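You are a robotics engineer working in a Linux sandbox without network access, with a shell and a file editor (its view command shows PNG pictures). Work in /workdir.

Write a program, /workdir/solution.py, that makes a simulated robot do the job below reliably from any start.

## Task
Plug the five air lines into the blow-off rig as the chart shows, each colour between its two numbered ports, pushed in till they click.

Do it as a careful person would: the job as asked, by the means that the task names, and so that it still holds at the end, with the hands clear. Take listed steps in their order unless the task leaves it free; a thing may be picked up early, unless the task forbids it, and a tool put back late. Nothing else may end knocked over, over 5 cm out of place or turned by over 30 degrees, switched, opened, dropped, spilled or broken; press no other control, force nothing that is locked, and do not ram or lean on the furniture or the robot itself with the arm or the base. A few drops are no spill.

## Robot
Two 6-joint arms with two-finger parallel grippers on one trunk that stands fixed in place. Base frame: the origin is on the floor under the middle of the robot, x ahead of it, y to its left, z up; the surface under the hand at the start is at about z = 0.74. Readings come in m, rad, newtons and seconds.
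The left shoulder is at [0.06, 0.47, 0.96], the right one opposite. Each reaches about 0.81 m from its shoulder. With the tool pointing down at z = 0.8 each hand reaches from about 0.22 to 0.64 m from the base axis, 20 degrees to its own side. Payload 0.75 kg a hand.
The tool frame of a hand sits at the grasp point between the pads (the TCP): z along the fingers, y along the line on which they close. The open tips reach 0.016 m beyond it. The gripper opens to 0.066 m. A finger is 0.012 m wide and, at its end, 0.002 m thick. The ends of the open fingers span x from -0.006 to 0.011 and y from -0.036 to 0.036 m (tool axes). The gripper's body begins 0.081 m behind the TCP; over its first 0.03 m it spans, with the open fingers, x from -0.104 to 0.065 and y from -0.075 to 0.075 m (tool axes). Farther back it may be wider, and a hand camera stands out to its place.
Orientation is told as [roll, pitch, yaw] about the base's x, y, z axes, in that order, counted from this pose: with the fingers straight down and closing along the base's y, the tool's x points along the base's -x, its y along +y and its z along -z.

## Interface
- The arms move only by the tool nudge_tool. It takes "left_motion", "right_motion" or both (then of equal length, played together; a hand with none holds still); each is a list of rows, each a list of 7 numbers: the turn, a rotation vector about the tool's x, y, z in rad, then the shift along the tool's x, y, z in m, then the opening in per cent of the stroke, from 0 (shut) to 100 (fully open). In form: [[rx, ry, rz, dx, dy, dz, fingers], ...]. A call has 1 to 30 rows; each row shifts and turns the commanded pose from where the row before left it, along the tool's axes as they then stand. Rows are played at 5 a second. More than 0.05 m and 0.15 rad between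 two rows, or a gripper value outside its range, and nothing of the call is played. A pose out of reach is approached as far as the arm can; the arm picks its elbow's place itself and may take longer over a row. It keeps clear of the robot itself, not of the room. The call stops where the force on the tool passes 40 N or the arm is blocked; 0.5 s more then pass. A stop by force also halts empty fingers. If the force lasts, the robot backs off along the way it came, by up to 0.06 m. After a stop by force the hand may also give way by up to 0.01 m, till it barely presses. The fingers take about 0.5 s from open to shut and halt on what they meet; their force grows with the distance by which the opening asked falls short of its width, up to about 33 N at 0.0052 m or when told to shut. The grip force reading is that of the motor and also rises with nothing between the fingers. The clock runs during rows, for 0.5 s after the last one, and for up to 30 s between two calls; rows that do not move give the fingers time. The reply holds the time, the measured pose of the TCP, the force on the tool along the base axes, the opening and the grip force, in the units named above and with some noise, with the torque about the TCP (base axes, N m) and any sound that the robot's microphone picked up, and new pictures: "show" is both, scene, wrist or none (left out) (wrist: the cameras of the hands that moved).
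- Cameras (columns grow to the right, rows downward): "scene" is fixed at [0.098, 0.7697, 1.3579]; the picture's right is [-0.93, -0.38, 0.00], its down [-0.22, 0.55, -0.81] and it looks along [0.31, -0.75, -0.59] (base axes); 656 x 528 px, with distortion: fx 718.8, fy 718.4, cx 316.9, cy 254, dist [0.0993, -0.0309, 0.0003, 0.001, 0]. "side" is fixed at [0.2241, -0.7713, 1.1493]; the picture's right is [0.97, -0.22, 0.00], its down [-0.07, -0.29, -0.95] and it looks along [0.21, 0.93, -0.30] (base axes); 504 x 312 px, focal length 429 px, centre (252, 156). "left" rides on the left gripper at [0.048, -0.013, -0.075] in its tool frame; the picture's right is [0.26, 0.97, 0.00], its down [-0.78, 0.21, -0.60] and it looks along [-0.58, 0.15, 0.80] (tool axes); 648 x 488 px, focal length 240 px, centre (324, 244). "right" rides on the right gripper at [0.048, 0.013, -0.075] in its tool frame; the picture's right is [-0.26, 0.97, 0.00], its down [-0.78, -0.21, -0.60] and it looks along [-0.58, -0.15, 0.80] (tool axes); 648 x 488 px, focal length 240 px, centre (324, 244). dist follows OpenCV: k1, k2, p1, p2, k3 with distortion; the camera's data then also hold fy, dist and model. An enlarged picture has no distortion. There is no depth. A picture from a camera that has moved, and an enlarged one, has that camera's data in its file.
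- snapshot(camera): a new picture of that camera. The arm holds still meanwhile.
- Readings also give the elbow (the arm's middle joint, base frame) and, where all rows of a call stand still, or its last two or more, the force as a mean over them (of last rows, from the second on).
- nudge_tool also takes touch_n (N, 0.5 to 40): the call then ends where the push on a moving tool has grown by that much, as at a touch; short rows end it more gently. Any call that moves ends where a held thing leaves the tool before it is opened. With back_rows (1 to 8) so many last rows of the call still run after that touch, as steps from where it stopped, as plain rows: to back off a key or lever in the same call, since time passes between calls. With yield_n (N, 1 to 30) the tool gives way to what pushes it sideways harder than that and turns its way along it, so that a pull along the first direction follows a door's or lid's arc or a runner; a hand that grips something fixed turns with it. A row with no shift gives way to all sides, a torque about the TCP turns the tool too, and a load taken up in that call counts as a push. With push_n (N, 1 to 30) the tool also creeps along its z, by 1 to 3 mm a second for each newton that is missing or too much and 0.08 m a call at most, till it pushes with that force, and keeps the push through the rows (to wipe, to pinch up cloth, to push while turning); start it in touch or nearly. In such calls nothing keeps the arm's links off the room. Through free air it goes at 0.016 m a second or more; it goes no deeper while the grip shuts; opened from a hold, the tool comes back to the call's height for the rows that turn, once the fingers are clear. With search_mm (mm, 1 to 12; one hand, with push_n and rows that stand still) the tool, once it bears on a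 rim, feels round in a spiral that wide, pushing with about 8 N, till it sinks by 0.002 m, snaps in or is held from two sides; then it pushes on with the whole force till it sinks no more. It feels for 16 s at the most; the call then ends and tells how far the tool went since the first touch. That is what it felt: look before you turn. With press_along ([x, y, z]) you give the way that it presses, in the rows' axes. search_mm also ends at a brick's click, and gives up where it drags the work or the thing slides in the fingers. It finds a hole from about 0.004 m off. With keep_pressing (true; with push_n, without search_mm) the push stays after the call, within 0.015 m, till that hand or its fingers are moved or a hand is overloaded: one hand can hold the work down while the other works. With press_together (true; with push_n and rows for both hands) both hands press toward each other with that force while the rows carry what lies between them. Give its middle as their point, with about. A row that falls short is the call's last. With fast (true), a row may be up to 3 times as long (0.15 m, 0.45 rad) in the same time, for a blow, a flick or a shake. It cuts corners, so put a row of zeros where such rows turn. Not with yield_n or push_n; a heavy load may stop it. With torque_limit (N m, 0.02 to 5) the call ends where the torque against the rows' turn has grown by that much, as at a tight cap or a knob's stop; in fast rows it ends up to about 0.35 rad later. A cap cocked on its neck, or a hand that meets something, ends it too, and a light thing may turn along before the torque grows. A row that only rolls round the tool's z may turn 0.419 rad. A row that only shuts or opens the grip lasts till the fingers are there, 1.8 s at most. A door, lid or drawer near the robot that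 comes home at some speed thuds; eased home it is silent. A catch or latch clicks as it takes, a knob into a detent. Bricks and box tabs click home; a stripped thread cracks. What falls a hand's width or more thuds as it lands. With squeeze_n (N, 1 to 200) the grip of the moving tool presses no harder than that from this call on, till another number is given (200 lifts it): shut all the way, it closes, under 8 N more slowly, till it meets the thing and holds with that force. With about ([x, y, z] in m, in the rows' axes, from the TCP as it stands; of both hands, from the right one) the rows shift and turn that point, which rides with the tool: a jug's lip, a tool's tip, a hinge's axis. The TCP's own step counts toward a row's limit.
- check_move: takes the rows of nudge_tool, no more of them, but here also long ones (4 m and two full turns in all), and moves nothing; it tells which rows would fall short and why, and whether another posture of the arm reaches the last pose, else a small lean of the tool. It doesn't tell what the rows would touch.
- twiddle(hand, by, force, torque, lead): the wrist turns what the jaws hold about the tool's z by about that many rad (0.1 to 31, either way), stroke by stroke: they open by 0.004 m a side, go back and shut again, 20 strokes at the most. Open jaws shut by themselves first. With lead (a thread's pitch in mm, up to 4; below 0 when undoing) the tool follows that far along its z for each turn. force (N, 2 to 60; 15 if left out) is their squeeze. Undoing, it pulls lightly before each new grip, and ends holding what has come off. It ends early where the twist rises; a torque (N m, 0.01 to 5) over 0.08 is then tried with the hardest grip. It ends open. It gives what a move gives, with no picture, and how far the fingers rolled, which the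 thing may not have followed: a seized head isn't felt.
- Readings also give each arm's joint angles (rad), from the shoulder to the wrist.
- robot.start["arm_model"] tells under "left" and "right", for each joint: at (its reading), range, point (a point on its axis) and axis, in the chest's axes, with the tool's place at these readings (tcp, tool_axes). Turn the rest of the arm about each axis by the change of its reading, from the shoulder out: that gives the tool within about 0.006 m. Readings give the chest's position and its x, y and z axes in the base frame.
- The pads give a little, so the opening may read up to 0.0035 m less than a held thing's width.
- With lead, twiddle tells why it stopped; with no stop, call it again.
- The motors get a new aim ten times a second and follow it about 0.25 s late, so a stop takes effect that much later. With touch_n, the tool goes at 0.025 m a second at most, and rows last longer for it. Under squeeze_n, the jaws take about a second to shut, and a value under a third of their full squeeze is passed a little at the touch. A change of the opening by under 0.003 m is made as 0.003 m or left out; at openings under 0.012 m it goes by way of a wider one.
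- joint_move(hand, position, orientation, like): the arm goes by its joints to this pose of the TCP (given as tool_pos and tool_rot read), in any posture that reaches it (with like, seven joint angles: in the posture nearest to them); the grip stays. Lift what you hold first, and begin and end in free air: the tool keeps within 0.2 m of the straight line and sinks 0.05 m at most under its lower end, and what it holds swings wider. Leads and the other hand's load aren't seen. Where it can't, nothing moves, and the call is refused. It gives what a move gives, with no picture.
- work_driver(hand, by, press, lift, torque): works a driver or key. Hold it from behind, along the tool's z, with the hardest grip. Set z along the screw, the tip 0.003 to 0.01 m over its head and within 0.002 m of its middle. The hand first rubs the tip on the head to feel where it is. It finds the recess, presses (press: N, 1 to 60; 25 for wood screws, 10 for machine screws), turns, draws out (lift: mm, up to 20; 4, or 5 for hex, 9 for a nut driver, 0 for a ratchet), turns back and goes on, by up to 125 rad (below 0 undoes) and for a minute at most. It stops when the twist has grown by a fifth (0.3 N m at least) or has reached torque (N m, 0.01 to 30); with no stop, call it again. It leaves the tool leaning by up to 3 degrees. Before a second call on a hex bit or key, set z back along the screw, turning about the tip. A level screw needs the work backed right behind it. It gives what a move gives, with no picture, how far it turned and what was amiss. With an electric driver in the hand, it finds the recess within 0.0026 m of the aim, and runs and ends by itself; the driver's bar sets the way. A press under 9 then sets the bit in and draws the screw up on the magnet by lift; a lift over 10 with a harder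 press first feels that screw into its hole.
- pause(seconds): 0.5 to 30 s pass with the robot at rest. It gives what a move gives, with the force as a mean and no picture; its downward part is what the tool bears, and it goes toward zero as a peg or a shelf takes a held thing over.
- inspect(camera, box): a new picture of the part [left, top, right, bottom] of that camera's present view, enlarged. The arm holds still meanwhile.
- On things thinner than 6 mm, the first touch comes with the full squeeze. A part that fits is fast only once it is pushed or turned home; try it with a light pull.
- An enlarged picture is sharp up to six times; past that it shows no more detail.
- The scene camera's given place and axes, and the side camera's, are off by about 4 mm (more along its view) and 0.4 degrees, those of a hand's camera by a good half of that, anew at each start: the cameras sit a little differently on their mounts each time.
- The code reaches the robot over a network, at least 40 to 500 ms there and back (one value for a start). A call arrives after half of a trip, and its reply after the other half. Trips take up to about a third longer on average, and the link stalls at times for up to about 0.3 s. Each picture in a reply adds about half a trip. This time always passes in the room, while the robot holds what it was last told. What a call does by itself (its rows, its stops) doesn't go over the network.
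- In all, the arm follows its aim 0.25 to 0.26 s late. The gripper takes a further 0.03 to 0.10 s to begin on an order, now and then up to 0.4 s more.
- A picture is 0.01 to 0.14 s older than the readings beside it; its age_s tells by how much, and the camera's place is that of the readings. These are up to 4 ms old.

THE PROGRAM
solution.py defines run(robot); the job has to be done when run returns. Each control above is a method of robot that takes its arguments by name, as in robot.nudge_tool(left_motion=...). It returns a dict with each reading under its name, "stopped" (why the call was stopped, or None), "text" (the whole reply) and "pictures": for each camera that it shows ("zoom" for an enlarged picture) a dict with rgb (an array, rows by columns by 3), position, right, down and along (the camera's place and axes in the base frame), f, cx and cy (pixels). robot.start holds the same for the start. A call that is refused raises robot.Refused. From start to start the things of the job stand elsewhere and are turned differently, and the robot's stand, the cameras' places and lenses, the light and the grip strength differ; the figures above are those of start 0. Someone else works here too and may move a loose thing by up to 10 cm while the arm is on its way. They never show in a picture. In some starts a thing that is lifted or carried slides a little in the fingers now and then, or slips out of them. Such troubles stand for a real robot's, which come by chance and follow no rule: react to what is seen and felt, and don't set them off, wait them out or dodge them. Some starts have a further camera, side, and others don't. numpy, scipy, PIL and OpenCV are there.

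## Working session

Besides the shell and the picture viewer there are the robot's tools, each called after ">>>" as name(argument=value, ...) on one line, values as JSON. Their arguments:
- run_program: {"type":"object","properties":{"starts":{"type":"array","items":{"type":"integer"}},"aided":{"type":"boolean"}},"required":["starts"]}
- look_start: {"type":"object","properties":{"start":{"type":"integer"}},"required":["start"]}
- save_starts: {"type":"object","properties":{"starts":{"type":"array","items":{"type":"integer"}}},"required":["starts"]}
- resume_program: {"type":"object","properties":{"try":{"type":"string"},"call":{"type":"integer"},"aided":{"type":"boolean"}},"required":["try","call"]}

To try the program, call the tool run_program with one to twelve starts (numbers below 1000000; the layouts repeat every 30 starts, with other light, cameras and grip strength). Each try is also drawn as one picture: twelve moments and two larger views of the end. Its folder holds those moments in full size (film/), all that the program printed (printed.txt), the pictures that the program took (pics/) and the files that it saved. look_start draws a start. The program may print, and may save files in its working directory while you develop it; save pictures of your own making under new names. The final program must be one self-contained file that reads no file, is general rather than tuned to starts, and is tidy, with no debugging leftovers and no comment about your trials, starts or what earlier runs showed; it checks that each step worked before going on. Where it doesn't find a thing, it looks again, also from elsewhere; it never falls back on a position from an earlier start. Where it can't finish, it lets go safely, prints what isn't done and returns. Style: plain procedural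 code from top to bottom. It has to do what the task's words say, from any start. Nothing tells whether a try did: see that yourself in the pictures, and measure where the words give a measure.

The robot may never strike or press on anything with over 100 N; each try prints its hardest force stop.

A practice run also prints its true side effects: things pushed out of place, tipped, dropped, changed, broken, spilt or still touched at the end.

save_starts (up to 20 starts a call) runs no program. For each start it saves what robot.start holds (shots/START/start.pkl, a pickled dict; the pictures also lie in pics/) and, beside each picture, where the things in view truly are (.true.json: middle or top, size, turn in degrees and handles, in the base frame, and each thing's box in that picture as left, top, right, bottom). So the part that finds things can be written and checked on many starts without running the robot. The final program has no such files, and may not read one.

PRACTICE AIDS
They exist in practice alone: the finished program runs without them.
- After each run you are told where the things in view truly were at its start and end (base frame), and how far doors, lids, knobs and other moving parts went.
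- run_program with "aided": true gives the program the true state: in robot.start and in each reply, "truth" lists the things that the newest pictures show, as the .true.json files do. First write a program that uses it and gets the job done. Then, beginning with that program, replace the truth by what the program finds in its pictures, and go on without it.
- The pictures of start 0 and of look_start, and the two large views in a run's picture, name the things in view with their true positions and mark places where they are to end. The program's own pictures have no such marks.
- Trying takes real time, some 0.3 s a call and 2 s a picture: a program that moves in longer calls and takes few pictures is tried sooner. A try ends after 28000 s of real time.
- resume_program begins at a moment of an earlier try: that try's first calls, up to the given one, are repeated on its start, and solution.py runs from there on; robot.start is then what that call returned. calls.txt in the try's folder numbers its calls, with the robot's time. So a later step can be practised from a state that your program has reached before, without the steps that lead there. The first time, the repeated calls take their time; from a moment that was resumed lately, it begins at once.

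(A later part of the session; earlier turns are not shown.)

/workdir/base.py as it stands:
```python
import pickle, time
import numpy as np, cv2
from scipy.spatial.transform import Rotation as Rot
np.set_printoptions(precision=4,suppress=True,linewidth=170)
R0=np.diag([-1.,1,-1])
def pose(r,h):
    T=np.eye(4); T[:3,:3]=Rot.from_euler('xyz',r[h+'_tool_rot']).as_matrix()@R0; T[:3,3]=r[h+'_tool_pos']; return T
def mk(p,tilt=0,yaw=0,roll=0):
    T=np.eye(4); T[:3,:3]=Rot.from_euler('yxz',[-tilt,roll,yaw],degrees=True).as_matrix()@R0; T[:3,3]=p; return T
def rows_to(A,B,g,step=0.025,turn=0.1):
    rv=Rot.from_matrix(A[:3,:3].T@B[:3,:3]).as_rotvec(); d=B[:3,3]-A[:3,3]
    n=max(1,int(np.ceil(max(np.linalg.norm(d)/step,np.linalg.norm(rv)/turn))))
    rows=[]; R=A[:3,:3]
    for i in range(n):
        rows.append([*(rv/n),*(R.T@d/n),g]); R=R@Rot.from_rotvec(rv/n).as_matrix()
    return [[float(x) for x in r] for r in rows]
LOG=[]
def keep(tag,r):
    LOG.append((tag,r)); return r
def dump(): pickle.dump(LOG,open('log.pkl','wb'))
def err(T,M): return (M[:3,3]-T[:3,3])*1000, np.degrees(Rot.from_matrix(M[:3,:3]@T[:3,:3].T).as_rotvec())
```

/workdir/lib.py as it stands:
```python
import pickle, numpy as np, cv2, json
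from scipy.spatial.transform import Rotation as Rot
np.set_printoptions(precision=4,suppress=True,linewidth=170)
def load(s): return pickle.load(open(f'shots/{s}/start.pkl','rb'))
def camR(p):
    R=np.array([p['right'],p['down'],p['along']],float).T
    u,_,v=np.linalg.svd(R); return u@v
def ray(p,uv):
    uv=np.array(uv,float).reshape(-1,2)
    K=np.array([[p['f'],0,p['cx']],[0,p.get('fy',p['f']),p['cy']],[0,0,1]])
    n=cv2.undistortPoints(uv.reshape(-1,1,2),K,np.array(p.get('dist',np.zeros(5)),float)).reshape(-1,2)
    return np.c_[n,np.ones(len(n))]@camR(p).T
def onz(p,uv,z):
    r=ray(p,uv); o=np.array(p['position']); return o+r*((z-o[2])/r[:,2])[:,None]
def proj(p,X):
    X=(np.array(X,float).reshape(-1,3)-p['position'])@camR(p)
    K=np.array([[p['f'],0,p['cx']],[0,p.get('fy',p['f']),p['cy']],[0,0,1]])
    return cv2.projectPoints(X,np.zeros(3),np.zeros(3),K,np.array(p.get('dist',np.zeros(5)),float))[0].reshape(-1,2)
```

>>> run_program(starts=[0])

```text
start 0: the program ran to its end; ended at 41 s after 32 calls; force stops 0; side effects: none; picture: runs/003_start0/film.png
truly, at the start (base frame, m): green air line middle [0.302, 0.312, 0.743]; green air plug middle [0.425, 0.311, 0.747], turned 78.0 degrees; green air plug middle [0.415, 0.264, 0.747], turned 78.0 degrees; blue air line middle [0.321, 0.208, 0.743]; blue air plug middle [0.444, 0.201, 0.747], turned 76.0 degrees; blue air plug middle [0.432, 0.155, 0.747], turned 76.0 degrees; yellow air line middle [0.342, 0.015, 0.743]; yellow air plug middle [0.428, 0.103, 0.747], turned 129.0 degrees; yellow air plug middle [0.453, 0.063, 0.747], turned 125.0 degrees; red air line middle [0.348, -0.113, 0.743]; red air plug middle [0.429, -0.02, 0.747], turned 124.0 degrees; red air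 plug middle [0.459, -0.059, 0.747], turned 127.0 degrees; black air line middle [0.305, -0.088, 0.745]; black air plug middle [0.422, -0.127, 0.747], turned 61.0 degrees; black air plug middle [0.398, -0.169, 0.747], turned 59.0 degrees; bored steel block middle [0.342, -0.335, 0.758], turned -87.0 degrees
truly, at the end (base frame, m): green air line middle [0.302, 0.312, 0.743]; green air plug middle [0.425, 0.311, 0.747], turned 78.0 degrees; green air plug middle [0.415, 0.264, 0.747], turned 78.0 degrees; blue air line middle [0.321, 0.208, 0.743]; blue air plug middle [0.444, 0.201, 0.747], turned 76.0 degrees; blue air plug middle [0.432, 0.155, 0.747], turned 76.0 degrees; yellow air line middle [0.342, 0.015, 0.743]; yellow air plug middle [0.428, 0.103, 0.747], turned 129.0 degrees; yellow air plug middle [0.453, 0.063, 0.747], turned 125.0 degrees; red air line middle [0.348, -0.113, 0.743]; red air plug middle [0.429, -0.02, 0.747], turned 124.0 degrees; red air plug middle [0.459, -0.059, 0.747], turned 127.0 degrees; black air line middle [0.305, -0.088, 0.745]; black air plug middle [0.422, -0.127, 0.747], turned 61.0 degrees; black air plug middle [0.398, -0.169, 0.747], turned 59.0 degrees; air line chart middle [0.734, 0.06, 0.873], turned -91.0 degrees
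g': array([ 0.9476,  0.151 , -0.2815]), 'f': 623.3, 'cx': 321.4, 'cy': 373.6, 'age_s': 0.032, 'rgb': (488, 648, 3)}
left [0.47  0.1   0.815] [-0.6  1.5  2.8] [-0.3163  0.0697 -0.0748] None [-8.3, 11.3, 3.1] 19.4
[-0.1  0.4  2.7] [-0.3164  0.0694  0.0397]
[0.  0.2 2.8] [-0.3164  0.0691  0.1543]
{'position': array([0.3864, 0.0874, 0.8479]), 'right': array([-0.2036,  0.9654, -0.1628]), 'down': array([0.2455, 0.2114, 0.9461]), 'along': array([ 0.9478,  0.1526, -0.2801]), 'f': 623.3, 'cx': 321.4, 'cy': 373.6, 'age_s': 0.021, 'rgb': (488, 648, 3)}
left [0.42 0.3  0.95] [ 1.8 -3.3 -7.1] [ 0.1494  0.3206 -0.0291] None [8.6, -7.2, -2.3] 25.0
right [ 0.42 -0.25  0.9 ] [-2.2 -1.1  2.7] [ 0.5974  0.2023 -0.4021] None [-8.3, -7.9, 2.2] 26.9
right [ 0.47  -0.25   0.815] [-2.1  1.9  3.7] [ 0.634   0.181  -0.1947] None [-8.3, -5.3, 3.9] 28.4
[-1.5  2.4  3.5] [0.5423 0.0683 0.0219]
[-1.2  2.6  3.6] [0.5419 0.011  0.0222]
{'position': array([ 0.3853, -0.2361,  0.848 ]), 'right': array([0.2015, 0.9652, 0.1667]), 'down': array([ 0.246 , -0.2145,  0.9453]), 'along': array([ 0.9481, -0.1495, -0.2807]), 'f': 623.3, 'cx': 321.4, 'cy': 373.6, 'age_s': 0.021, 'rgb': (488, 648, 3)}
right [ 0.47  -0.12   0.815] [-0.8  0.2  6.5] [ 0.6301 -0.2194 -0.0779] None [-7.4, -11.3, 3.5] 33.4
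[-0.3  0.9  6.5] [ 0.72   -0.2206 -0.1218]
[-0.2  1.1  6.6] [ 0.7198 -0.2213 -0.2364]
{'position': array([ 0.3861, -0.1072,  0.8511]), 'right': array([0.2048, 0.9639, 0.1699]), 'down': array([ 0.2412, -0.2179,  0.9457]), 'along': array([ 0.9486, -0.1528, -0.2771]), 'f': 623.3, 'cx': 321.4, 'cy': 373.6, 'age_s': 0.015, 'rgb': (488, 648, 3)}
right [ 0.47  -0.03   0.815] [-0.4 -0.5  5.5] [ 0.4499 -0.2183 -0.1621] None [-8.7, -14.8, 2.4] 37.8
[-0.2  0.2  5.1] [ 0.3597 -0.2179 -0.2328]
[-0.2  0.3  5.2] [ 0.4499 -0.2183 -0.1621]
{'position': array([ 0.3861, -0.0178,  0.8494]), 'right': array([0.2037, 0.9649, 0.1656]), 'down': array([ 0.2413, -0.2134,  0.9467]), 'along': array([ 0.9489, -0.1529, -0.2763]), 'f': 623.3, 'cx': 321.4, 'cy': 373.6, 'age_s': 0.034, 'rgb': (488, 648, 3)}
2.59 times; it has an f, cx and cy of its own
{'stopped': None, 'text': 'right hand would fall short: row 2, 3, 4 (row 2: joint 2 at its end (1 is at the shoulder); short by 0.007 m and 0.0 rad; no clear posture reaches the last pose from here)', 'right hand would fall short': 'row 2, 3, 4 (row 2: joint 2 at its end (1 is at the shoulder); short by 0.007 m and 0.0 rad; no clear posture reaches the last pose from here)', 'pictures': {}}
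```

```bash
cd /workdir; ls -R runs/003_start0 | head -60; head -40 runs/003_start0/printed.txt | cut -c1-260; head -8 runs/003_start0/calls.txt | cut -c1-200
```

```text
runs/003_start0:
calls.txt
film
film.png
log.pkl
pics
printed.txt
solution.py

runs/003_start0/film:
00_0s.png
01_6s.png
02_10s.png
03_10s.png
04_15s.png
05_19s.png
06_25s.png
07_28s.png
08_33s.png
09_33s.png
10_38s.png
11_41s.png

runs/003_start0/pics:
000_left.json
000_left.png
000_right.json
000_right.png
000_scene.json
000_scene.png
000_side.json
000_side.png
007_left.json
007_left.png
007_scene.json
007_scene.png
010_zoom.json
010_zoom.png
011_left.json
011_left.png
011_scene.json
011_scene.png
014_zoom.json
014_zoom.png
015_left.json
015_left.png
015_scene.json
015_scene.png
018_zoom.json
018_zoom.png
022_right.json
022_right.png
022_scene.json
022_scene.png
025_zoom.json
025_zoom.png
026_right.json
026_right.png
026_scene.json
026_scene.png
[0.3524, 0.2256, 1.0629] [0.009, 0.009, -0.002]
[0.3524, 0.2256, 1.0629] [0.009, 0.009, -0.002]
[0.3524, 0.2256, 1.0629] [0.009, 0.009, -0.002]
time: 3.4
left_tool_pos: [0.3524, 0.2256, 1.0629]
left_tool_rot: [0.009, 0.009, -0.002]
left_wrist_force: [-0.5, 0.0, -0.6]
left_mean force: [-0.51, 0.61, -0.48]
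left_moment: [-0.07, -0.07, -0.01]
left_grip_width: 0.066
left_grip_force: 0.1
left_joint angles: [0.696, 0.082, 0.0, 1.461, 0.0, 1.613, 0.695]
left_elbow: [0.1238, 0.4159, 1.254]
right_tool_pos: [0.3481, -0.0595, 0.9711]
right_tool_rot: [-0.011, 0.009, 0.003]
right_wrist_force: [4.1, 5.4, 2.1]
right_mean force: [3.74, 4.99, 2.31]
right_moment: [-0.14, 0.2, 0.01]
right_grip_width: 0.066
right_grip_force: 0.0
right_joint angles: [0.958, 0.538, 0.0, 1.087, 0.002, 1.531, 0.955]
right_elbow: [0.1781, -0.3021, 1.187]
left joints allow a turn about the tool's z of: [3.665, -2.269]
chest position: [0.0001, -0.0, 0.9601]
chest axes: [[1.0, 0.0, 0.0], [0.0, 1.0, 0.0], [0.0, 0.0, 1.0]]
dict_keys(['stopped', 'text', 'time', 'left_tool_pos', 'left_tool_rot', 'left_wrist_force', 'left_mean force', 'left_moment', 'left_grip_width', 'left_grip_force', 'left_joint angles', 'left_elbow', 'right_tool_pos', 'right_tool_rot', 'right_wrist_force', 'rig
right [ 0.35 -0.3   0.97] [-0.1  2.  -1.8] [0.3783 0.6336 0.0205] None [8.3, 8.0, 1.8] 6.2
left [0.42 0.25 0.9 ] [ 2.3 -1.9  7. ] [-0.5447 -0.1406  0.3145] None [2.1, -1.9, 6.0] 8.6
left [0.47  0.3   0.815] [ 3.8 -4.6  6.7] [-0.8511 -0.5091  0.1854] None [2.1, -1.8, 3.0] 10.3
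[ 3.7 -4.5  5.9] [-0.6287 -0.5043 -0.2101]
[ 3.5 -4.3  5.6] [-0.6287 -0.5043 -0.2101]
{'position': array([0.3896, 0.2836, 0.8501]), 'right': array([-0.1977,  0.9656, -0.1689]), 'down': array([0.2383, 0.2144, 0.9472]), 'along': array([ 0.9509,  0.1471, -0.2725]), 'f': 623.3, 'cx': 321.4, 'cy': 373.6, 'age_s': 0.036, 'rgb': (488, 648, 3)}
left [0.47  0.2   0.815] [-0.3  1.4  2.1] [-0.4519  0.0691 -0.066 ] None [-7.5, 8.5, 4.2] 14.8
[-0.1  0.7  2.1] [-0.4971  0.0685  0.0133]
[0.1 0.5 2.2] [-0.4971  0.0685  0.0133]
{'position': array([0.3865, 0.1878, 0.8476]), 'right': array([-0.203 ,  0.9651, -0.1654]), 'down': array([0.2467, 0.2139, 0.9452]), 'along': array([ 0.9476,  0.151 , -0.2815]), 'f': 623.3, 'cx': 321.4, 'cy': 373.6, 'age_s': 0.032, 'rgb': (488, 648, 3)}
left [0.47  0.1   0.815] [-0.6  1.5  2.8] [-0.3163  0.0697 -0.0748] None [-8.3, 11.3, 3.1] 19.4
[-0.1  0.4  2.7] [-0.3164  0.0694  0.0397]
[0.  0.2 2.8] [-0.3164  0.0691  0.1543]
{'position': array([0.3864, 0.0874, 0.8479]), 'right': array([-0.2036,  0.9654, -0.1628]), 'down': array([0.2455, 0.2114, 0.9461]), 'along': array([ 0.9478,  0.1526, -0.2801]), 'f': 623.3, 'cx': 321.4, 'cy': 373.6, 'age_s': 0.021, 'rgb': (488, 648, 3)}
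1 1.1 s nudge_tool
2 2.3 s nudge_tool
3 3.4 s nudge_tool
4 6.2 s nudge_tool
5 8.6 s nudge_tool
6 10.3 s nudge_tool
7 11.7 s nudge_tool
8 12.9 s nudge_tool
```

```bash
cd /workdir; python3 - <<'E'
import cv2,numpy as np
d='runs/003_start0/pics/'
f=lambda n:cv2.imread(d+n+'.png')[::-1,::-1]
cv2.imwrite('v/a.png',np.vstack([np.hstack([f('007_left'),f('011_left'),f('026_right')]),np.hstack([f('010_zoom'),f('014_zoom'),f('029_zoom')])]))
E
```

```text
(no output)
```

View /workdir/v/a.png

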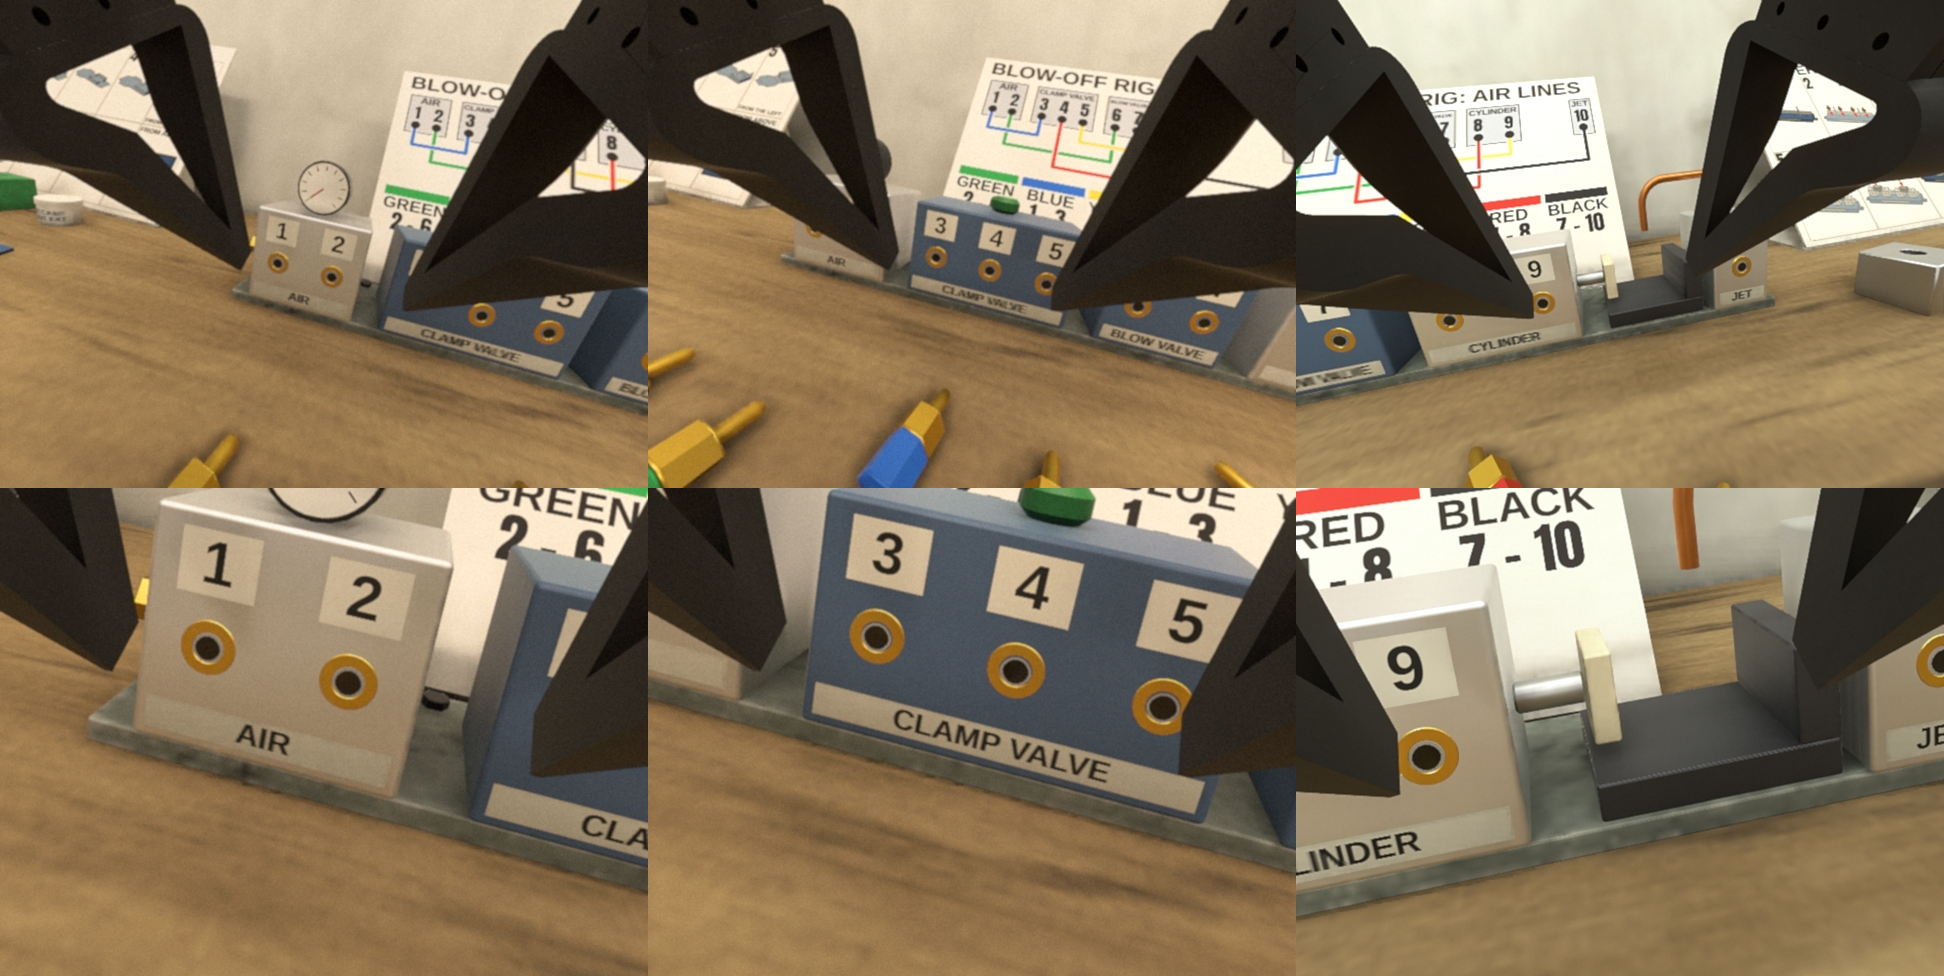

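```bash
cd /workdir; cat > t1.py <<'E'
from lib import *
L=pickle.load(open('runs/003_start0/log.pkl','rb'))
def rings(rgb):
    im=cv2.GaussianBlur(rgb.astype(np.float32),(0,0),0.7)
    r,g,b=im[...,0],im[...,1],im[...,2]
    br=((np.minimum(r,g*1.3)-b)/(r+20)>0.58).astype(np.uint8)
    cs,h=cv2.findContours(br,cv2.RETR_CCOMP,cv2.CHAIN_APPROX_NONE)
    out=[]
    for c,hh in zip(cs,h[0]):
        if hh[3]>=0 and len(c)>15 and len(cs[hh[3]])>25:
            e=cv2.fitEllipse(cs[hh[3]]); e2=cv2.fitEllipse(c)
            if np.hypot(*np.subtract(e[0],e2[0]))<0.1*e[1][0] and 0.4<e2[1][1]/e[1][1]<0.75: out.append((e,e2,cs[hh[3]][:,0]))
    return out
for tag,r in L:
    for n,p in r['pictures'].items():
        if n=='scene': continue
        P=[]
        for e,e2,c in sorted(rings(p['rgb']),key=lambda t:-t[0][0][0]):
            d=ray(p,c); d/=np.linalg.norm(d,axis=1)[:,None]; m=ray(p,[e[0]])[0]; m/=np.linalg.norm(m)
            u=np.cross(m,[0,0,1]); u/=np.linalg.norm(u); v=np.cross(m,u)
            xy=np.c_[d@u,d@v]/(d@m)[:,None]; ee=cv2.fitEllipse((xy*1000).astype(np.float32))
            dist=0.014/((max(ee[1])+1000/p['f'])/1000)
            X=p['position']+m*dist; P.append(X)
            print(n,np.round(e[0],1),np.round(e2[1][1]/e[1][1],2),X,onz(p,[e[0]],0.774)[0])
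        print()
E
python3 t1.py
```

```text
zoom [439.  328.2] 0.7 [0.5349 0.3345 0.7896] [0.5722 0.3475 0.774 ]
zoom [299.1 293.7] 0.69 [0.5352 0.2969 0.7892] [0.5715 0.3003 0.774 ]


zoom [418.4 339.1] 0.71 [0.5351 0.2355 0.7884] [0.5712 0.247  0.774 ]
zoom [279.4 305. ] 0.72 [0.5368 0.1979 0.7874] [0.5702 0.2001 0.774 ]


zoom [485.9 350.8] 0.72 [0.5351 0.1546 0.7878] [0.5693 0.17   0.774 ]
zoom [281.4 300.8] 0.69 [0.5347 0.0979 0.7874] [0.5676 0.1002 0.774 ]

right [616.9 152.7] 0.75 [ 0.5359 -0.0851  0.7882] [ 0.5717 -0.0493  0.774 ]

zoom [452.8 247.5] 0.65 [ 0.5234 -0.2218  0.7839] [ 0.5447 -0.2196  0.774 ]


zoom [516.2 219.1] 0.67 [ 0.5296 -0.0767  0.7821] [ 0.5464 -0.0731  0.774 ]


zoom [402.5 244.4] 0.65 [ 0.5242 -0.0153  0.7821] [ 0.5408 -0.015   0.774 ]
zoom [192.1 283.4] 0.68 [ 0.5242 -0.0688  0.7785] [ 0.5329 -0.0721  0.774 ]
```

```bash
cd /workdir; cat > t2.py <<'E'
from lib import *
from scipy.optimize import least_squares
L=pickle.load(open('runs/003_start0/log.pkl','rb'))
def un(x,y,ox,oy): return (647-(x-ox),487-(y-oy))
p=L[3][1]['pictures']['zoom']
pts=[(877,636),(1016,669),(1163,706),(851,514),(934,532),(925,596),(846,577),(992,545),(1082,564),(1072,630),(986,610),(1147,579),(1136,643),(815,682),(1208,786),(1201,815),(812,710)]
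uv=np.array([un(x,y,648,488) for x,y in pts],float)
def model(a):
    w,t,b,W,T,B=a; s=0.038
    return np.array([(0,s,0),(0,0,0),(0,-s,0),(0,s+w,t),(0,s-w,t),(0,s-w,b),(0,s+w,b),(0,w,t),(0,-w,t),(0,-w,b),(0,w,b),(0,-s+w,t),(0,-s+w,b),(0,W,T),(0,-W,T),(0,-W,B),(0,W,B)])
def res(x):
    R=Rot.from_rotvec(x[:3]).as_matrix()@camR(p); X=(model(x[6:])-x[3:6])@R
    return (X[:,:2]/X[:,2:]*p['f']+[p['cx'],p['cy']]-uv).ravel()
s=least_squares(res,[0,0,0,-0.16,-0.01,0.07,0.01,0.03,0.012,0.05,-0.015,-0.025]); print(s.x,np.abs(s.fun).max(),np.degrees(s.x[:3]))
R=Rot.from_rotvec(s.x[:3]).as_matrix()@camR(p); o=s.x[3:6]
def rect(p,R,o,y0,y1,sc):
    Y,Z=np.meshgrid(np.arange(y0,y1,-1/sc),np.arange(0.05,-0.04,-1/sc)); X=(np.stack([0*Y,Y,Z],-1)-o)@R
    m=(X[...,:2]/X[...,2:]*p['f']+[p['cx'],p['cy']]).astype(np.float32)
    return cv2.remap(p['rgb'][...,::-1],m[...,0],m[...,1],cv2.INTER_CUBIC)
a=rect(p,R,o,0.08,-0.08,10000); 
b=rect(L[2][1]['pictures']['left'],R,o,0.2,-0.2,4000)
cv2.imwrite('v/a.png',np.vstack([a[:,:1600],b[:,:1600]]))
E
python3 t2.py
```

```text
[-0.0055  0.0143  0.0085 -0.1498 -0.0111  0.0625  0.0111  0.0308  0.0141  0.0543 -0.0183 -0.027 ] 3.4780258421514816 [-0.3148  0.8183  0.4868]
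```

View /workdir/v/a.png

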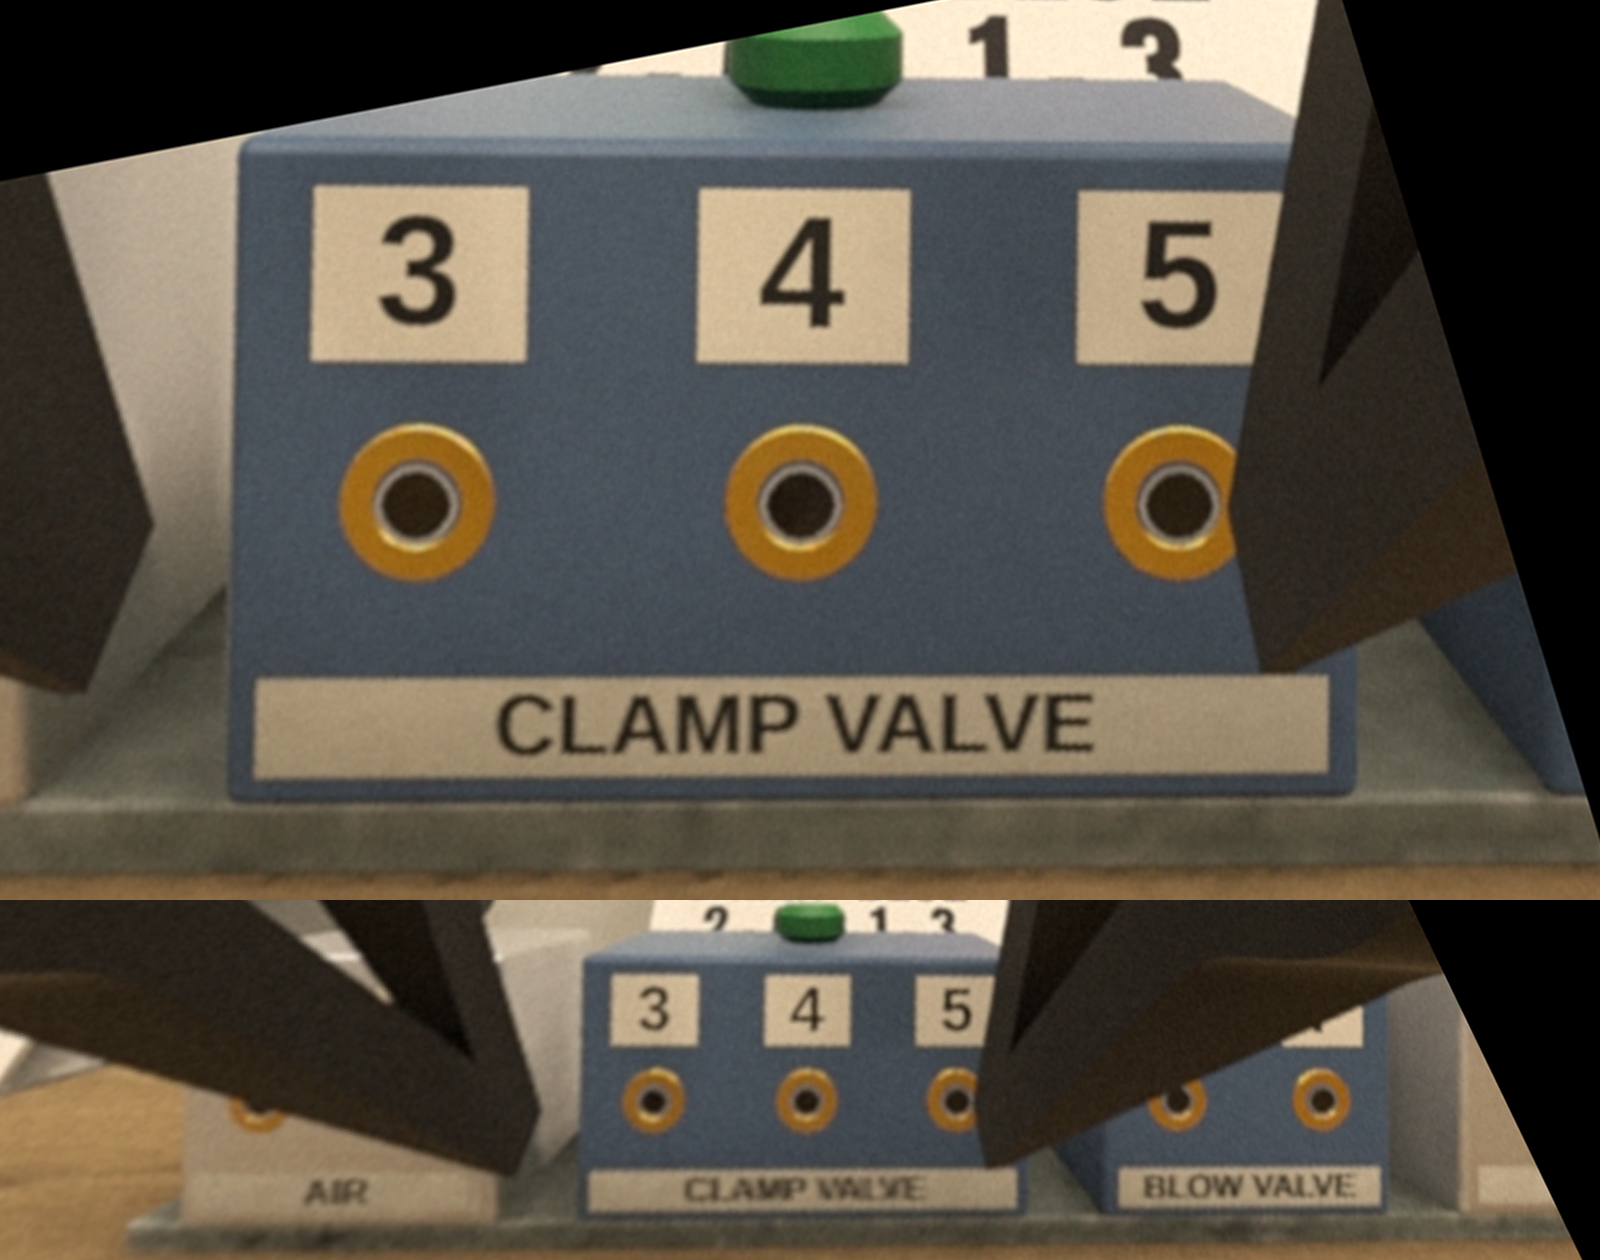

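```bash
cd /workdir; cat >> base.py <<'E'
J=[0,1,3,4,5,6]
def arm_of(start,h):
    m=start['arm_model'][h]; c=np.array(start['chest position'])
    T=np.eye(4); T[:3,:3]=Rot.from_matrix(np.array(m['tool_axes']).T).as_matrix(); T[:3,3]=np.array(m['tcp'])+c
    ax=np.array(m['axis'])[J]
    return dict(at=np.array(m['at'])[J],range=np.array(m['range'])[J],point=np.array(m['point'])[J]+c,axis=ax/np.linalg.norm(ax,axis=1)[:,None],tool=T)
def fk(a,q):
    Rs=Rot.from_rotvec(a['axis']*(q-a['at'])[:,None]).as_matrix()
    T=np.eye(4); P=[];A=[]
    for R,p,ax in zip(Rs,a['point'],a['axis']):
        P.append(T[:3,:3]@p+T[:3,3]); A.append(T[:3,:3]@ax)
        S=np.eye(4); S[:3,:3]=R; S[:3,3]=p-R@p; T=T@S
    T=T@a['tool']; P=np.array(P);A=np.array(A)
    return T,np.r_[np.cross(A,T[:3,3]-P).T,A.T],P,A
def diff(A,B): return np.r_[B[:3,3]-A[:3,3],Rot.from_matrix(B[:3,:3]@A[:3,:3].T).as_rotvec()]
def ik(a,T,q):
    q=np.array(q,float)
    for i in range(60):
        F,Jm,_,_=fk(a,q); e=diff(F,T)
        if np.abs(e).max()<1e-6: return q
        dq=np.linalg.solve(Jm.T@Jm+1e-5*np.eye(6),Jm.T@e); dq*=min(1,0.3/np.abs(dq).max())
        q=np.clip(q+dq,a['range'][:,0],a['range'][:,1])
    return None
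E
python3 - <<'E'
from base import *
from lib import load
st=load(0); L=pickle.load(open('runs/003_start0/log.pkl','rb'))
for h in ('left','right'):
    a=arm_of(st,h)
    for tag,r in L[::2]:
        q=np.array(r[h+'_joint angles'])[J]; print(h,q,diff(fk(a,q)[0],pose(r,h))*1000)
a=arm_of(st,'left')
for x,z in((0.53,0.775),(0.57,0.775),(0.48,0.757)):
  for tilt,roll in ((15,0),(30,0),(40,0),(50,0),(30,-15),(30,-30),(20,-30)):
    q=a['at']; ok=None
    for y in np.arange(0.4,-0.3,-0.005):
        q2=ik(a,mk([x,y,z],tilt,0,roll),q)
        if q2 is None: break
        q=q2; ok=y
    print(x,tilt,roll,ok and round(ok,3),q)
E
```

```text
left [ 0.538  0.356  2.155 -1.487  0.316  1.93 ] [-0.1593  0.3078 -0.1708  1.2487 -0.0657 -0.1923]
left [ 0.749  0.482  1.929 -1.14   0.471  1.73 ] [ 0.0661 -0.3132 -0.0104  0.3418 -1.4398 -0.5439]
left [ 0.909  0.658  1.58  -0.897  0.665  1.571] [ 0.1659 -0.0215 -0.003  -0.9184 -0.2165 -1.6735]
left [ 0.581 -0.028  2.103 -0.452  0.677  0.881] [ 0.0615 -0.2608  0.0222 -0.1759  0.4196  1.1658]
left [ 0.581 -0.03   2.105 -0.452  0.677  0.881] [-0.1344  0.2081 -0.2793  0.6926  1.4208  1.6591]
left [ 0.581 -0.031  2.105 -0.452  0.679  0.881] [-0.0268  0.1092 -0.3501 -0.0987  0.9837  0.8946]
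right [ 0.649 -0.194  2.14  -0.246  0.934  0.77 ] [0.073  0.1998 0.161  0.565  0.6176 0.4013]
right [ 0.649 -0.195  2.14  -0.246  0.934  0.77 ] [ 0.0792 -0.0955  0.1278 -0.9868 -0.5837  0.0684]
right [ 0.648 -0.197  2.14  -0.246  0.934  0.77 ] [-0.2778  0.1037 -0.5388 -1.2579 -0.992   1.4   ]
right [ 0.658  0.41   2.059 -1.281  0.396  1.815] [-0.4706 -0.2856 -0.3723 -0.3422  0.0713  1.1119]
right [ 0.883  0.611  1.658 -0.937  0.627  1.604] [-0.4716  0.6104 -0.2569 -0.1338 -1.0288  2.3045]
right [ 0.993  0.82   1.25  -0.773  0.829  1.464] [ 0.2158  0.2676 -0.0328  1.4933 -1.0386 -1.2092]
0.53 15 0 0.045 [ 0.7933  1.1864  0.5502 -0.1967  1.226   0.8425]
0.53 30 0 0.005 [ 0.8985  1.2029  0.5845 -0.4647  1.0588  1.0676]
0.53 40 0 -0.01 [ 0.9522  1.2026  0.6539 -0.6926  0.9603  1.2655]
0.53 50 0 -0.02 [ 0.9965  1.2199  0.7046 -0.9501  0.911   1.4904]
0.53 30 -15 -0.04 [ 0.8987  1.2156  0.5789 -0.3408  0.8502  1.1293]
0.53 30 -30 -0.075 [ 0.8916  1.2099  0.6499 -0.2147  0.5779  1.1709]
0.53 20 -30 -0.06 [0.8265 1.2115 0.6027 0.1031 0.7134 0.8632]
0.57 15 0 0.085 [ 0.6986  1.2084  0.5059 -0.177   1.2306  0.7405]
0.57 30 0 0.04 [ 0.809   1.202   0.5863 -0.4379  1.0199  0.9769]
0.57 40 0 0.02 [ 0.8674  1.2088  0.6412 -0.6667  0.9141  1.1818]
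0.57 50 0 0.01 [ 0.9108  1.2117  0.7217 -0.9471  0.8406  1.4388]
0.57 30 -15 -0.005 [ 0.8093  1.2146  0.5809 -0.286   0.8223  1.0179]
0.57 30 -30 -0.04 [ 0.8014  1.2119  0.6458 -0.1071  0.5661  1.0125]
0.57 20 -30 -0.02 [0.7311 1.2144 0.5967 0.184  0.7297 0.725 ]
0.48 15 0 0.005 [ 0.9009  1.19    0.6041 -0.2195  1.1916  0.9656]
0.48 30 0 -0.025 [ 0.9967  1.201   0.6503 -0.5055  1.0467  1.1988]
0.48 40 0 -0.035 [ 1.0471  1.202   0.7181 -0.739   0.9714  1.399 ]
0.48 50 0 None [ 0.6964  0.0819  1.4614 -0.0005  1.6116  0.6941]
0.48 30 -15 0.29 [ 0.3998  0.5354  2.1084  2.9942  0.0821 -2.5218]
0.48 30 -30 0.115 [ 0.698   0.7095  1.8001  3.0221  0.0907 -2.1782]
0.48 20 -30 -0.095 [0.9295 1.212  0.6641 0.0127 0.6459 1.0152]
```

```bash
cd /workdir; cat base.py > solution.py; cat >> solution.py <<'E'
def run(robot):
    r=robot.start; t0=time.time()
    rng=np.random.default_rng(int(r['left_tool_pos'][0]*1e4))
    A={h:arm_of(r,h) for h in ('left','right')}
    C={h:pose(r,h) for h in A}; Q={h:A[h]['at'] for h in A}
    keep('start',r)
    def path(h,T):
        q=Q[h]; rv=Rot.from_matrix(C[h][:3,:3].T@T[:3,:3]).as_rotvec()
        for s in np.linspace(0,1,12)[1:]:
            M=np.eye(4); M[:3,:3]=C[h][:3,:3]@Rot.from_rotvec(rv*s).as_matrix(); M[:3,3]=C[h][:3,3]*(1-s)+T[:3,3]*s
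            q=ik(A[h],M,q)
            if q is None or q[4]<0.3 or q[1]>1.18: return None
        return q
    def go(h,T,g=100,show='none'):
        q=path(h,T)
        r=robot.nudge_tool(**{h+'_motion':rows_to(C[h],T,g)+[[0,0,0,0,0,0,g]]*2},show=show); C[h]=T
        if q is not None: Q[h]=q
        r['cmd']=T; r['hand']=h
        if r['stopped']: print(r['text'])
        return r
    go('right',mk([0.33,-0.3,0.98],15)); go('left',mk([0.33,0.3,0.98],15))
    for h,s in (('left',1),('right',-1)):
        go(h,mk([0.40,s*0.2,0.88],20))
        n=0
        while n<22:
            T=mk([rng.uniform(0.36,0.48),s*rng.uniform(-0.08,0.3),rng.uniform(0.795,0.87)],rng.uniform(12,38),rng.uniform(-30,30),-s*rng.uniform(-5,22))
            if path(h,T) is None: continue
            r=go(h,T,rng.choice([100,100,25]),'wrist'); keep('view',r); n+=1
            if n%3==0:
                z=robot.inspect(camera=h,box=[144,90,504,361]); z['hand']=h; keep('zoom',z)
        go(h,mk([0.33,s*0.3,0.98],15))
    keep('scene',robot.inspect(camera='scene',box=[0,0,656,528]))
    print(time.time()-t0)
    dump()
E
```

```text
(no output)
```

>>> run_program(starts=[0,1,2,3])

```text
start 0: the program ran to its end; ended at 142 s after 65 calls; force stops 0; side effects: none; picture: runs/004_start0/film.png
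truly, at the start (base frame, m): green air line middle [0.302, 0.312, 0.743]; green air plug middle [0.425, 0.311, 0.747], turned 78.0 degrees; green air plug middle [0.415, 0.264, 0.747], turned 78.0 degrees; blue air line middle [0.321, 0.208, 0.743]; blue air plug middle [0.444, 0.201, 0.747], turned 76.0 degrees; blue air plug middle [0.432, 0.155, 0.747], turned 76.0 degrees; yellow air line middle [0.342, 0.015, 0.743]; yellow air plug middle [0.428, 0.103, 0.747], turned 129.0 degrees; yellow air plug middle [0.453, 0.063, 0.747], turned 125.0 degrees; red air line middle [0.348, -0.113, 0.743]; red air plug middle [0.429, -0.02, 0.747], turned 124.0 degrees; red air plug middle [0.459, -0.059, 0.747], turned 127.0 degrees; black air line middle [0.305, -0.088, 0.745]; black air plug middle [0.422, -0.127, 0.747], turned 61.0 degrees; black air plug middle [0.398, -0.169, 0.747], turned 59.0 degrees; bored steel block middle [0.342, -0.335, 0.758], turned -87.0 degrees
truly, at the end (base frame, m): green air line middle [0.302, 0.312, 0.743]; green air plug middle [0.425, 0.311, 0.747], turned 78.0 degrees; green air plug middle [0.415, 0.264, 0.747], turned 78.0 degrees; blue air line middle [0.321, 0.208, 0.743]; blue air plug middle [0.444, 0.201, 0.747], turned 76.0 degrees; blue air plug middle [0.432, 0.155, 0.747], turned 76.0 degrees; yellow air line middle [0.342, 0.015, 0.743]; yellow air plug middle [0.428, 0.103, 0.747], turned 129.0 degrees; yellow air plug middle [0.453, 0.063, 0.747], turned 125.0 degrees; red air line middle [0.348, -0.113, 0.743]; red air plug middle [0.429, -0.02, 0.747], turned 124.0 degrees; red air plug middle [0.459, -0.059, 0.747], turned 127.0 degrees; black air line middle [0.305, -0.088, 0.745]; black air plug middle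 [0.422, -0.127, 0.747], turned 61.0 degrees; black air plug middle [0.398, -0.169, 0.747], turned 59.0 degrees; bored steel block middle [0.342, -0.335, 0.758], turned -87.0 degrees
162.85840106010437

start 1: the program ran to its end; ended at 131 s after 65 calls; force stops 0; side effects: none; picture: runs/004_start1/film.png
truly, at the start (base frame, m): green air line middle [0.397, 0.27, 0.743]; green air plug middle [0.518, 0.25, 0.747], turned 70.0 degrees; green air plug middle [0.502, 0.205, 0.747], turned 70.0 degrees; blue air line middle [0.362, 0.133, 0.743]; blue air plug middle [0.484, 0.119, 0.747], turned 72.0 degrees; blue air plug middle [0.469, 0.073, 0.747], turned 72.0 degrees; yellow air line middle [0.371, 0.008, 0.743]; yellow air plug middle [0.493, 0.025, 0.747], turned 87.0 degrees; yellow air plug middle [0.491, -0.023, 0.747], turned 87.0 degrees; red air line middle [0.356, -0.083, 0.743]; red air plug middle [0.478, -0.067, 0.747], turned 86.0 degrees; red air plug middle [0.475, -0.115, 0.747], turned 86.0 degrees; black air line middle [0.381, -0.217, 0.743]; black air plug middle [0.494, -0.167, 0.747], turned 102.0 degrees; black air plug middle [0.504, -0.214, 0.747], turned 102.0 degrees; bored steel block middle [0.342, -0.385, 0.758], turned -87.0 degrees
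truly, at the end (base frame, m): green air line middle [0.397, 0.27, 0.743]; green air plug middle [0.518, 0.25, 0.747], turned 70.0 degrees; green air plug middle [0.502, 0.205, 0.747], turned 70.0 degrees; blue air line middle [0.362, 0.133, 0.743]; blue air plug middle [0.484, 0.119, 0.747], turned 72.0 degrees; blue air plug middle [0.469, 0.073, 0.747], turned 72.0 degrees; yellow air line middle [0.371, 0.008, 0.743]; yellow air plug middle [0.493, 0.025, 0.747], turned 87.0 degrees; yellow air plug middle [0.491, -0.023, 0.747], turned 87.0 degrees; red air line middle [0.356, -0.083, 0.743]; red air plug middle [0.478, -0.067, 0.747], turned 86.0 degrees; red air plug middle [0.475, -0.115, 0.747], turned 86.0 degrees; black air line middle [0.381, -0.217, 0.743]; black air plug middle [0.494, -0.167, 0.747], turned 102.0 degrees; black air plug middle [0.504, -0.214, 0.747], turned 102.0 degrees; bored steel block middle [0.342, -0.385, 0.758], turned -87.0 degrees
156.85055828094482

start 2: the program ran to its end; ended at 123 s after 65 calls; force stops 0; side effects: none; picture: runs/004_start2/film.png
truly, at the start (base frame, m): green air line middle [0.38, 0.376, 0.743]; green air plug middle [0.491, 0.323, 0.747], turned 53.0 degrees; green air plug middle [0.463, 0.285, 0.747], turned 53.0 degrees; blue air line middle [0.355, 0.171, 0.743]; blue air plug middle [0.467, 0.221, 0.747], turned 103.0 degrees; blue air plug middle [0.478, 0.175, 0.747], turned 103.0 degrees; yellow air line middle [0.384, -0.017, 0.745]; yellow air plug middle [0.465, 0.072, 0.747], turned 129.0 degrees; yellow air plug middle [0.496, 0.035, 0.747], turned 129.0 degrees; red air line middle [0.275, 0.032, 0.743]; red air plug middle [0.396, 0.058, 0.747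], turned 91.0 degrees; red air plug middle [0.397, 0.01, 0.747], turned 91.0 degrees; black air line middle [0.383, -0.165, 0.743]; black air plug middle [0.503, -0.138, 0.747], turned 92.0 degrees; black air plug middle [0.505, -0.186, 0.747], turned 92.0 degrees; bored steel block middle [0.342, -0.335, 0.758], turned -87.0 degrees
truly, at the end (base frame, m): green air line middle [0.38, 0.376, 0.743]; green air plug middle [0.491, 0.323, 0.747], turned 53.0 degrees; green air plug middle [0.463, 0.285, 0.747], turned 53.0 degrees; blue air line middle [0.355, 0.171, 0.743]; blue air plug middle [0.467, 0.221, 0.747], turned 103.0 degrees; blue air plug middle [0.478, 0.175, 0.747], turned 103.0 degrees; yellow air line middle [0.384, -0.017, 0.745]; yellow air plug middle [0.465, 0.072, 0.747], turned 129.0 degrees; yellow air plug middle [0.496, 0.035, 0.747], turned 129.0 degrees; red air line middle [0.275, 0.032, 0.743]; red air plug middle [0.396, 0.058, 0.747], turned 91.0 degrees; red air plug middle [0.397, 0.01, 0.747], turned 91.0 degrees; black air line middle [0.383, -0.165, 0.743]; black air plug middle [0.503, -0.138, 0.747], turned 92.0 degrees; black air plug middle [0.505, -0.186, 0.747], turned 92.0 degrees; bored steel block middle [0.342, -0.335, 0.758], turned -87.0 degrees
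151.08054184913635

start 3: the program ran to its end; ended at 150 s after 65 calls; force stops 0; side effects: none; picture: runs/004_start3/film.png
truly, at the start (base frame, m): green air line middle [0.284, 0.213, 0.743]; green air plug middle [0.404, 0.241, 0.747], turned 92.0 degrees; green air plug middle [0.405, 0.193, 0.747], turned 88.0 degrees; blue air line middle [0.329, 0.146, 0.743]; blue air plug middle [0.453, 0.152, 0.747], turned 79.0 degrees; blue air plug middle [0.445, 0.105, 0.747], turned 80.0 degrees; yellow air line middle [0.325, 0.004, 0.743]; yellow air plug middle [0.448, 0.013, 0.747], turned 83.0 degrees; yellow air plug middle [0.442, -0.034, 0.747], turned 83.0 degrees; red air line middle [0.299, -0.087, 0.743]; red air plug middle [0.422, -0.083, 0.747], turned 81.0 degrees; red air plug middle [0.414, -0.13, 0.747], turned 81.0 degrees; black air line middle [0.398, -0.276, 0.743]; black air plug middle [0.478, -0.183, 0.747], turned 128.0 degrees; black air plug middle [0.508, -0.22, 0.747], turned 128.0 degrees; bored steel block middle [0.342, -0.385, 0.758], turned -87.0 degrees
truly, at the end (base frame, m): green air line middle [0.284, 0.213, 0.743]; green air plug middle [0.404, 0.241, 0.747], turned 92.0 degrees; green air plug middle [0.405, 0.193, 0.747], turned 88.0 degrees; blue air line middle [0.329, 0.146, 0.743]; blue air plug middle [0.453, 0.152, 0.747], turned 79.0 degrees; blue air plug middle [0.445, 0.105, 0.747], turned 80.0 degrees; yellow air line middle [0.325, 0.004, 0.743]; yellow air plug middle [0.448, 0.013, 0.747], turned 83.0 degrees; yellow air plug middle [0.442, -0.034, 0.747], turned 83.0 degrees; red air line middle [0.299, -0.087, 0.743]; red air plug middle [0.422, -0.083, 0.747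], turned 81.0 degrees; red air plug middle [0.414, -0.13, 0.747], turned 81.0 degrees; black air line middle [0.398, -0.276, 0.743]; black air plug middle [0.478, -0.183, 0.747], turned 128.0 degrees; black air plug middle [0.508, -0.22, 0.747], turned 128.0 degrees; bored steel block middle [0.342, -0.385, 0.758], turned -87.0 degrees
171.07337403297424
```

```bash
ls /workdir/runs; df -h /workdir
```

```text
003_start0
004_start0
004_start1
004_start2
004_start3
Filesystem      Size  Used Avail Use% Mounted on
/dev/vda        252G  1.9G   80G   3% /
```

```bash
cd /workdir; python3 - <<'E'
from lib import *
p=load(10)['pictures']['scene']
uv=(np.array([(85,558),(121,573),(181,596),(222,612),(268,630),(340,658),(391,677),(478,712),(568,746),(839,853)])+0.5)/3-0.5+[190,60]
X=onz(p,uv,0.776); print(X); print(np.linalg.norm(np.diff(X,axis=0),axis=1))
# ortho views of the face
import glob
L=pickle.load(open('runs/004_start0/log.pkl','rb'))
ims=[r['pictures'][r['hand']]['rgb'][::-1,::-1,::-1] for t,r in L if t=='view']
ims=ims[:6]+ims[22:28]
cv2.imwrite('v/a.png',np.vstack([np.hstack([cv2.resize(i,(486,366),interpolation=cv2.INTER_AREA) for i in ims[k*4:k*4+4]]) for k in range(3)]))
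E
```

```text
[[ 0.5509  0.2121  0.776 ]
 [ 0.5496  0.1693  0.776 ]
 [ 0.5497  0.1064  0.776 ]
 [ 0.5495  0.0658  0.776 ]
 [ 0.5492  0.0227  0.776 ]
 [ 0.549  -0.0396  0.776 ]
 [ 0.5497 -0.0793  0.776 ]
 [ 0.5484 -0.1448  0.776 ]
 [ 0.5492 -0.2036  0.776 ]
 [ 0.5477 -0.3531  0.776 ]]
[0.0429 0.0629 0.0406 0.0431 0.0622 0.0398 0.0655 0.0588 0.1495]
```

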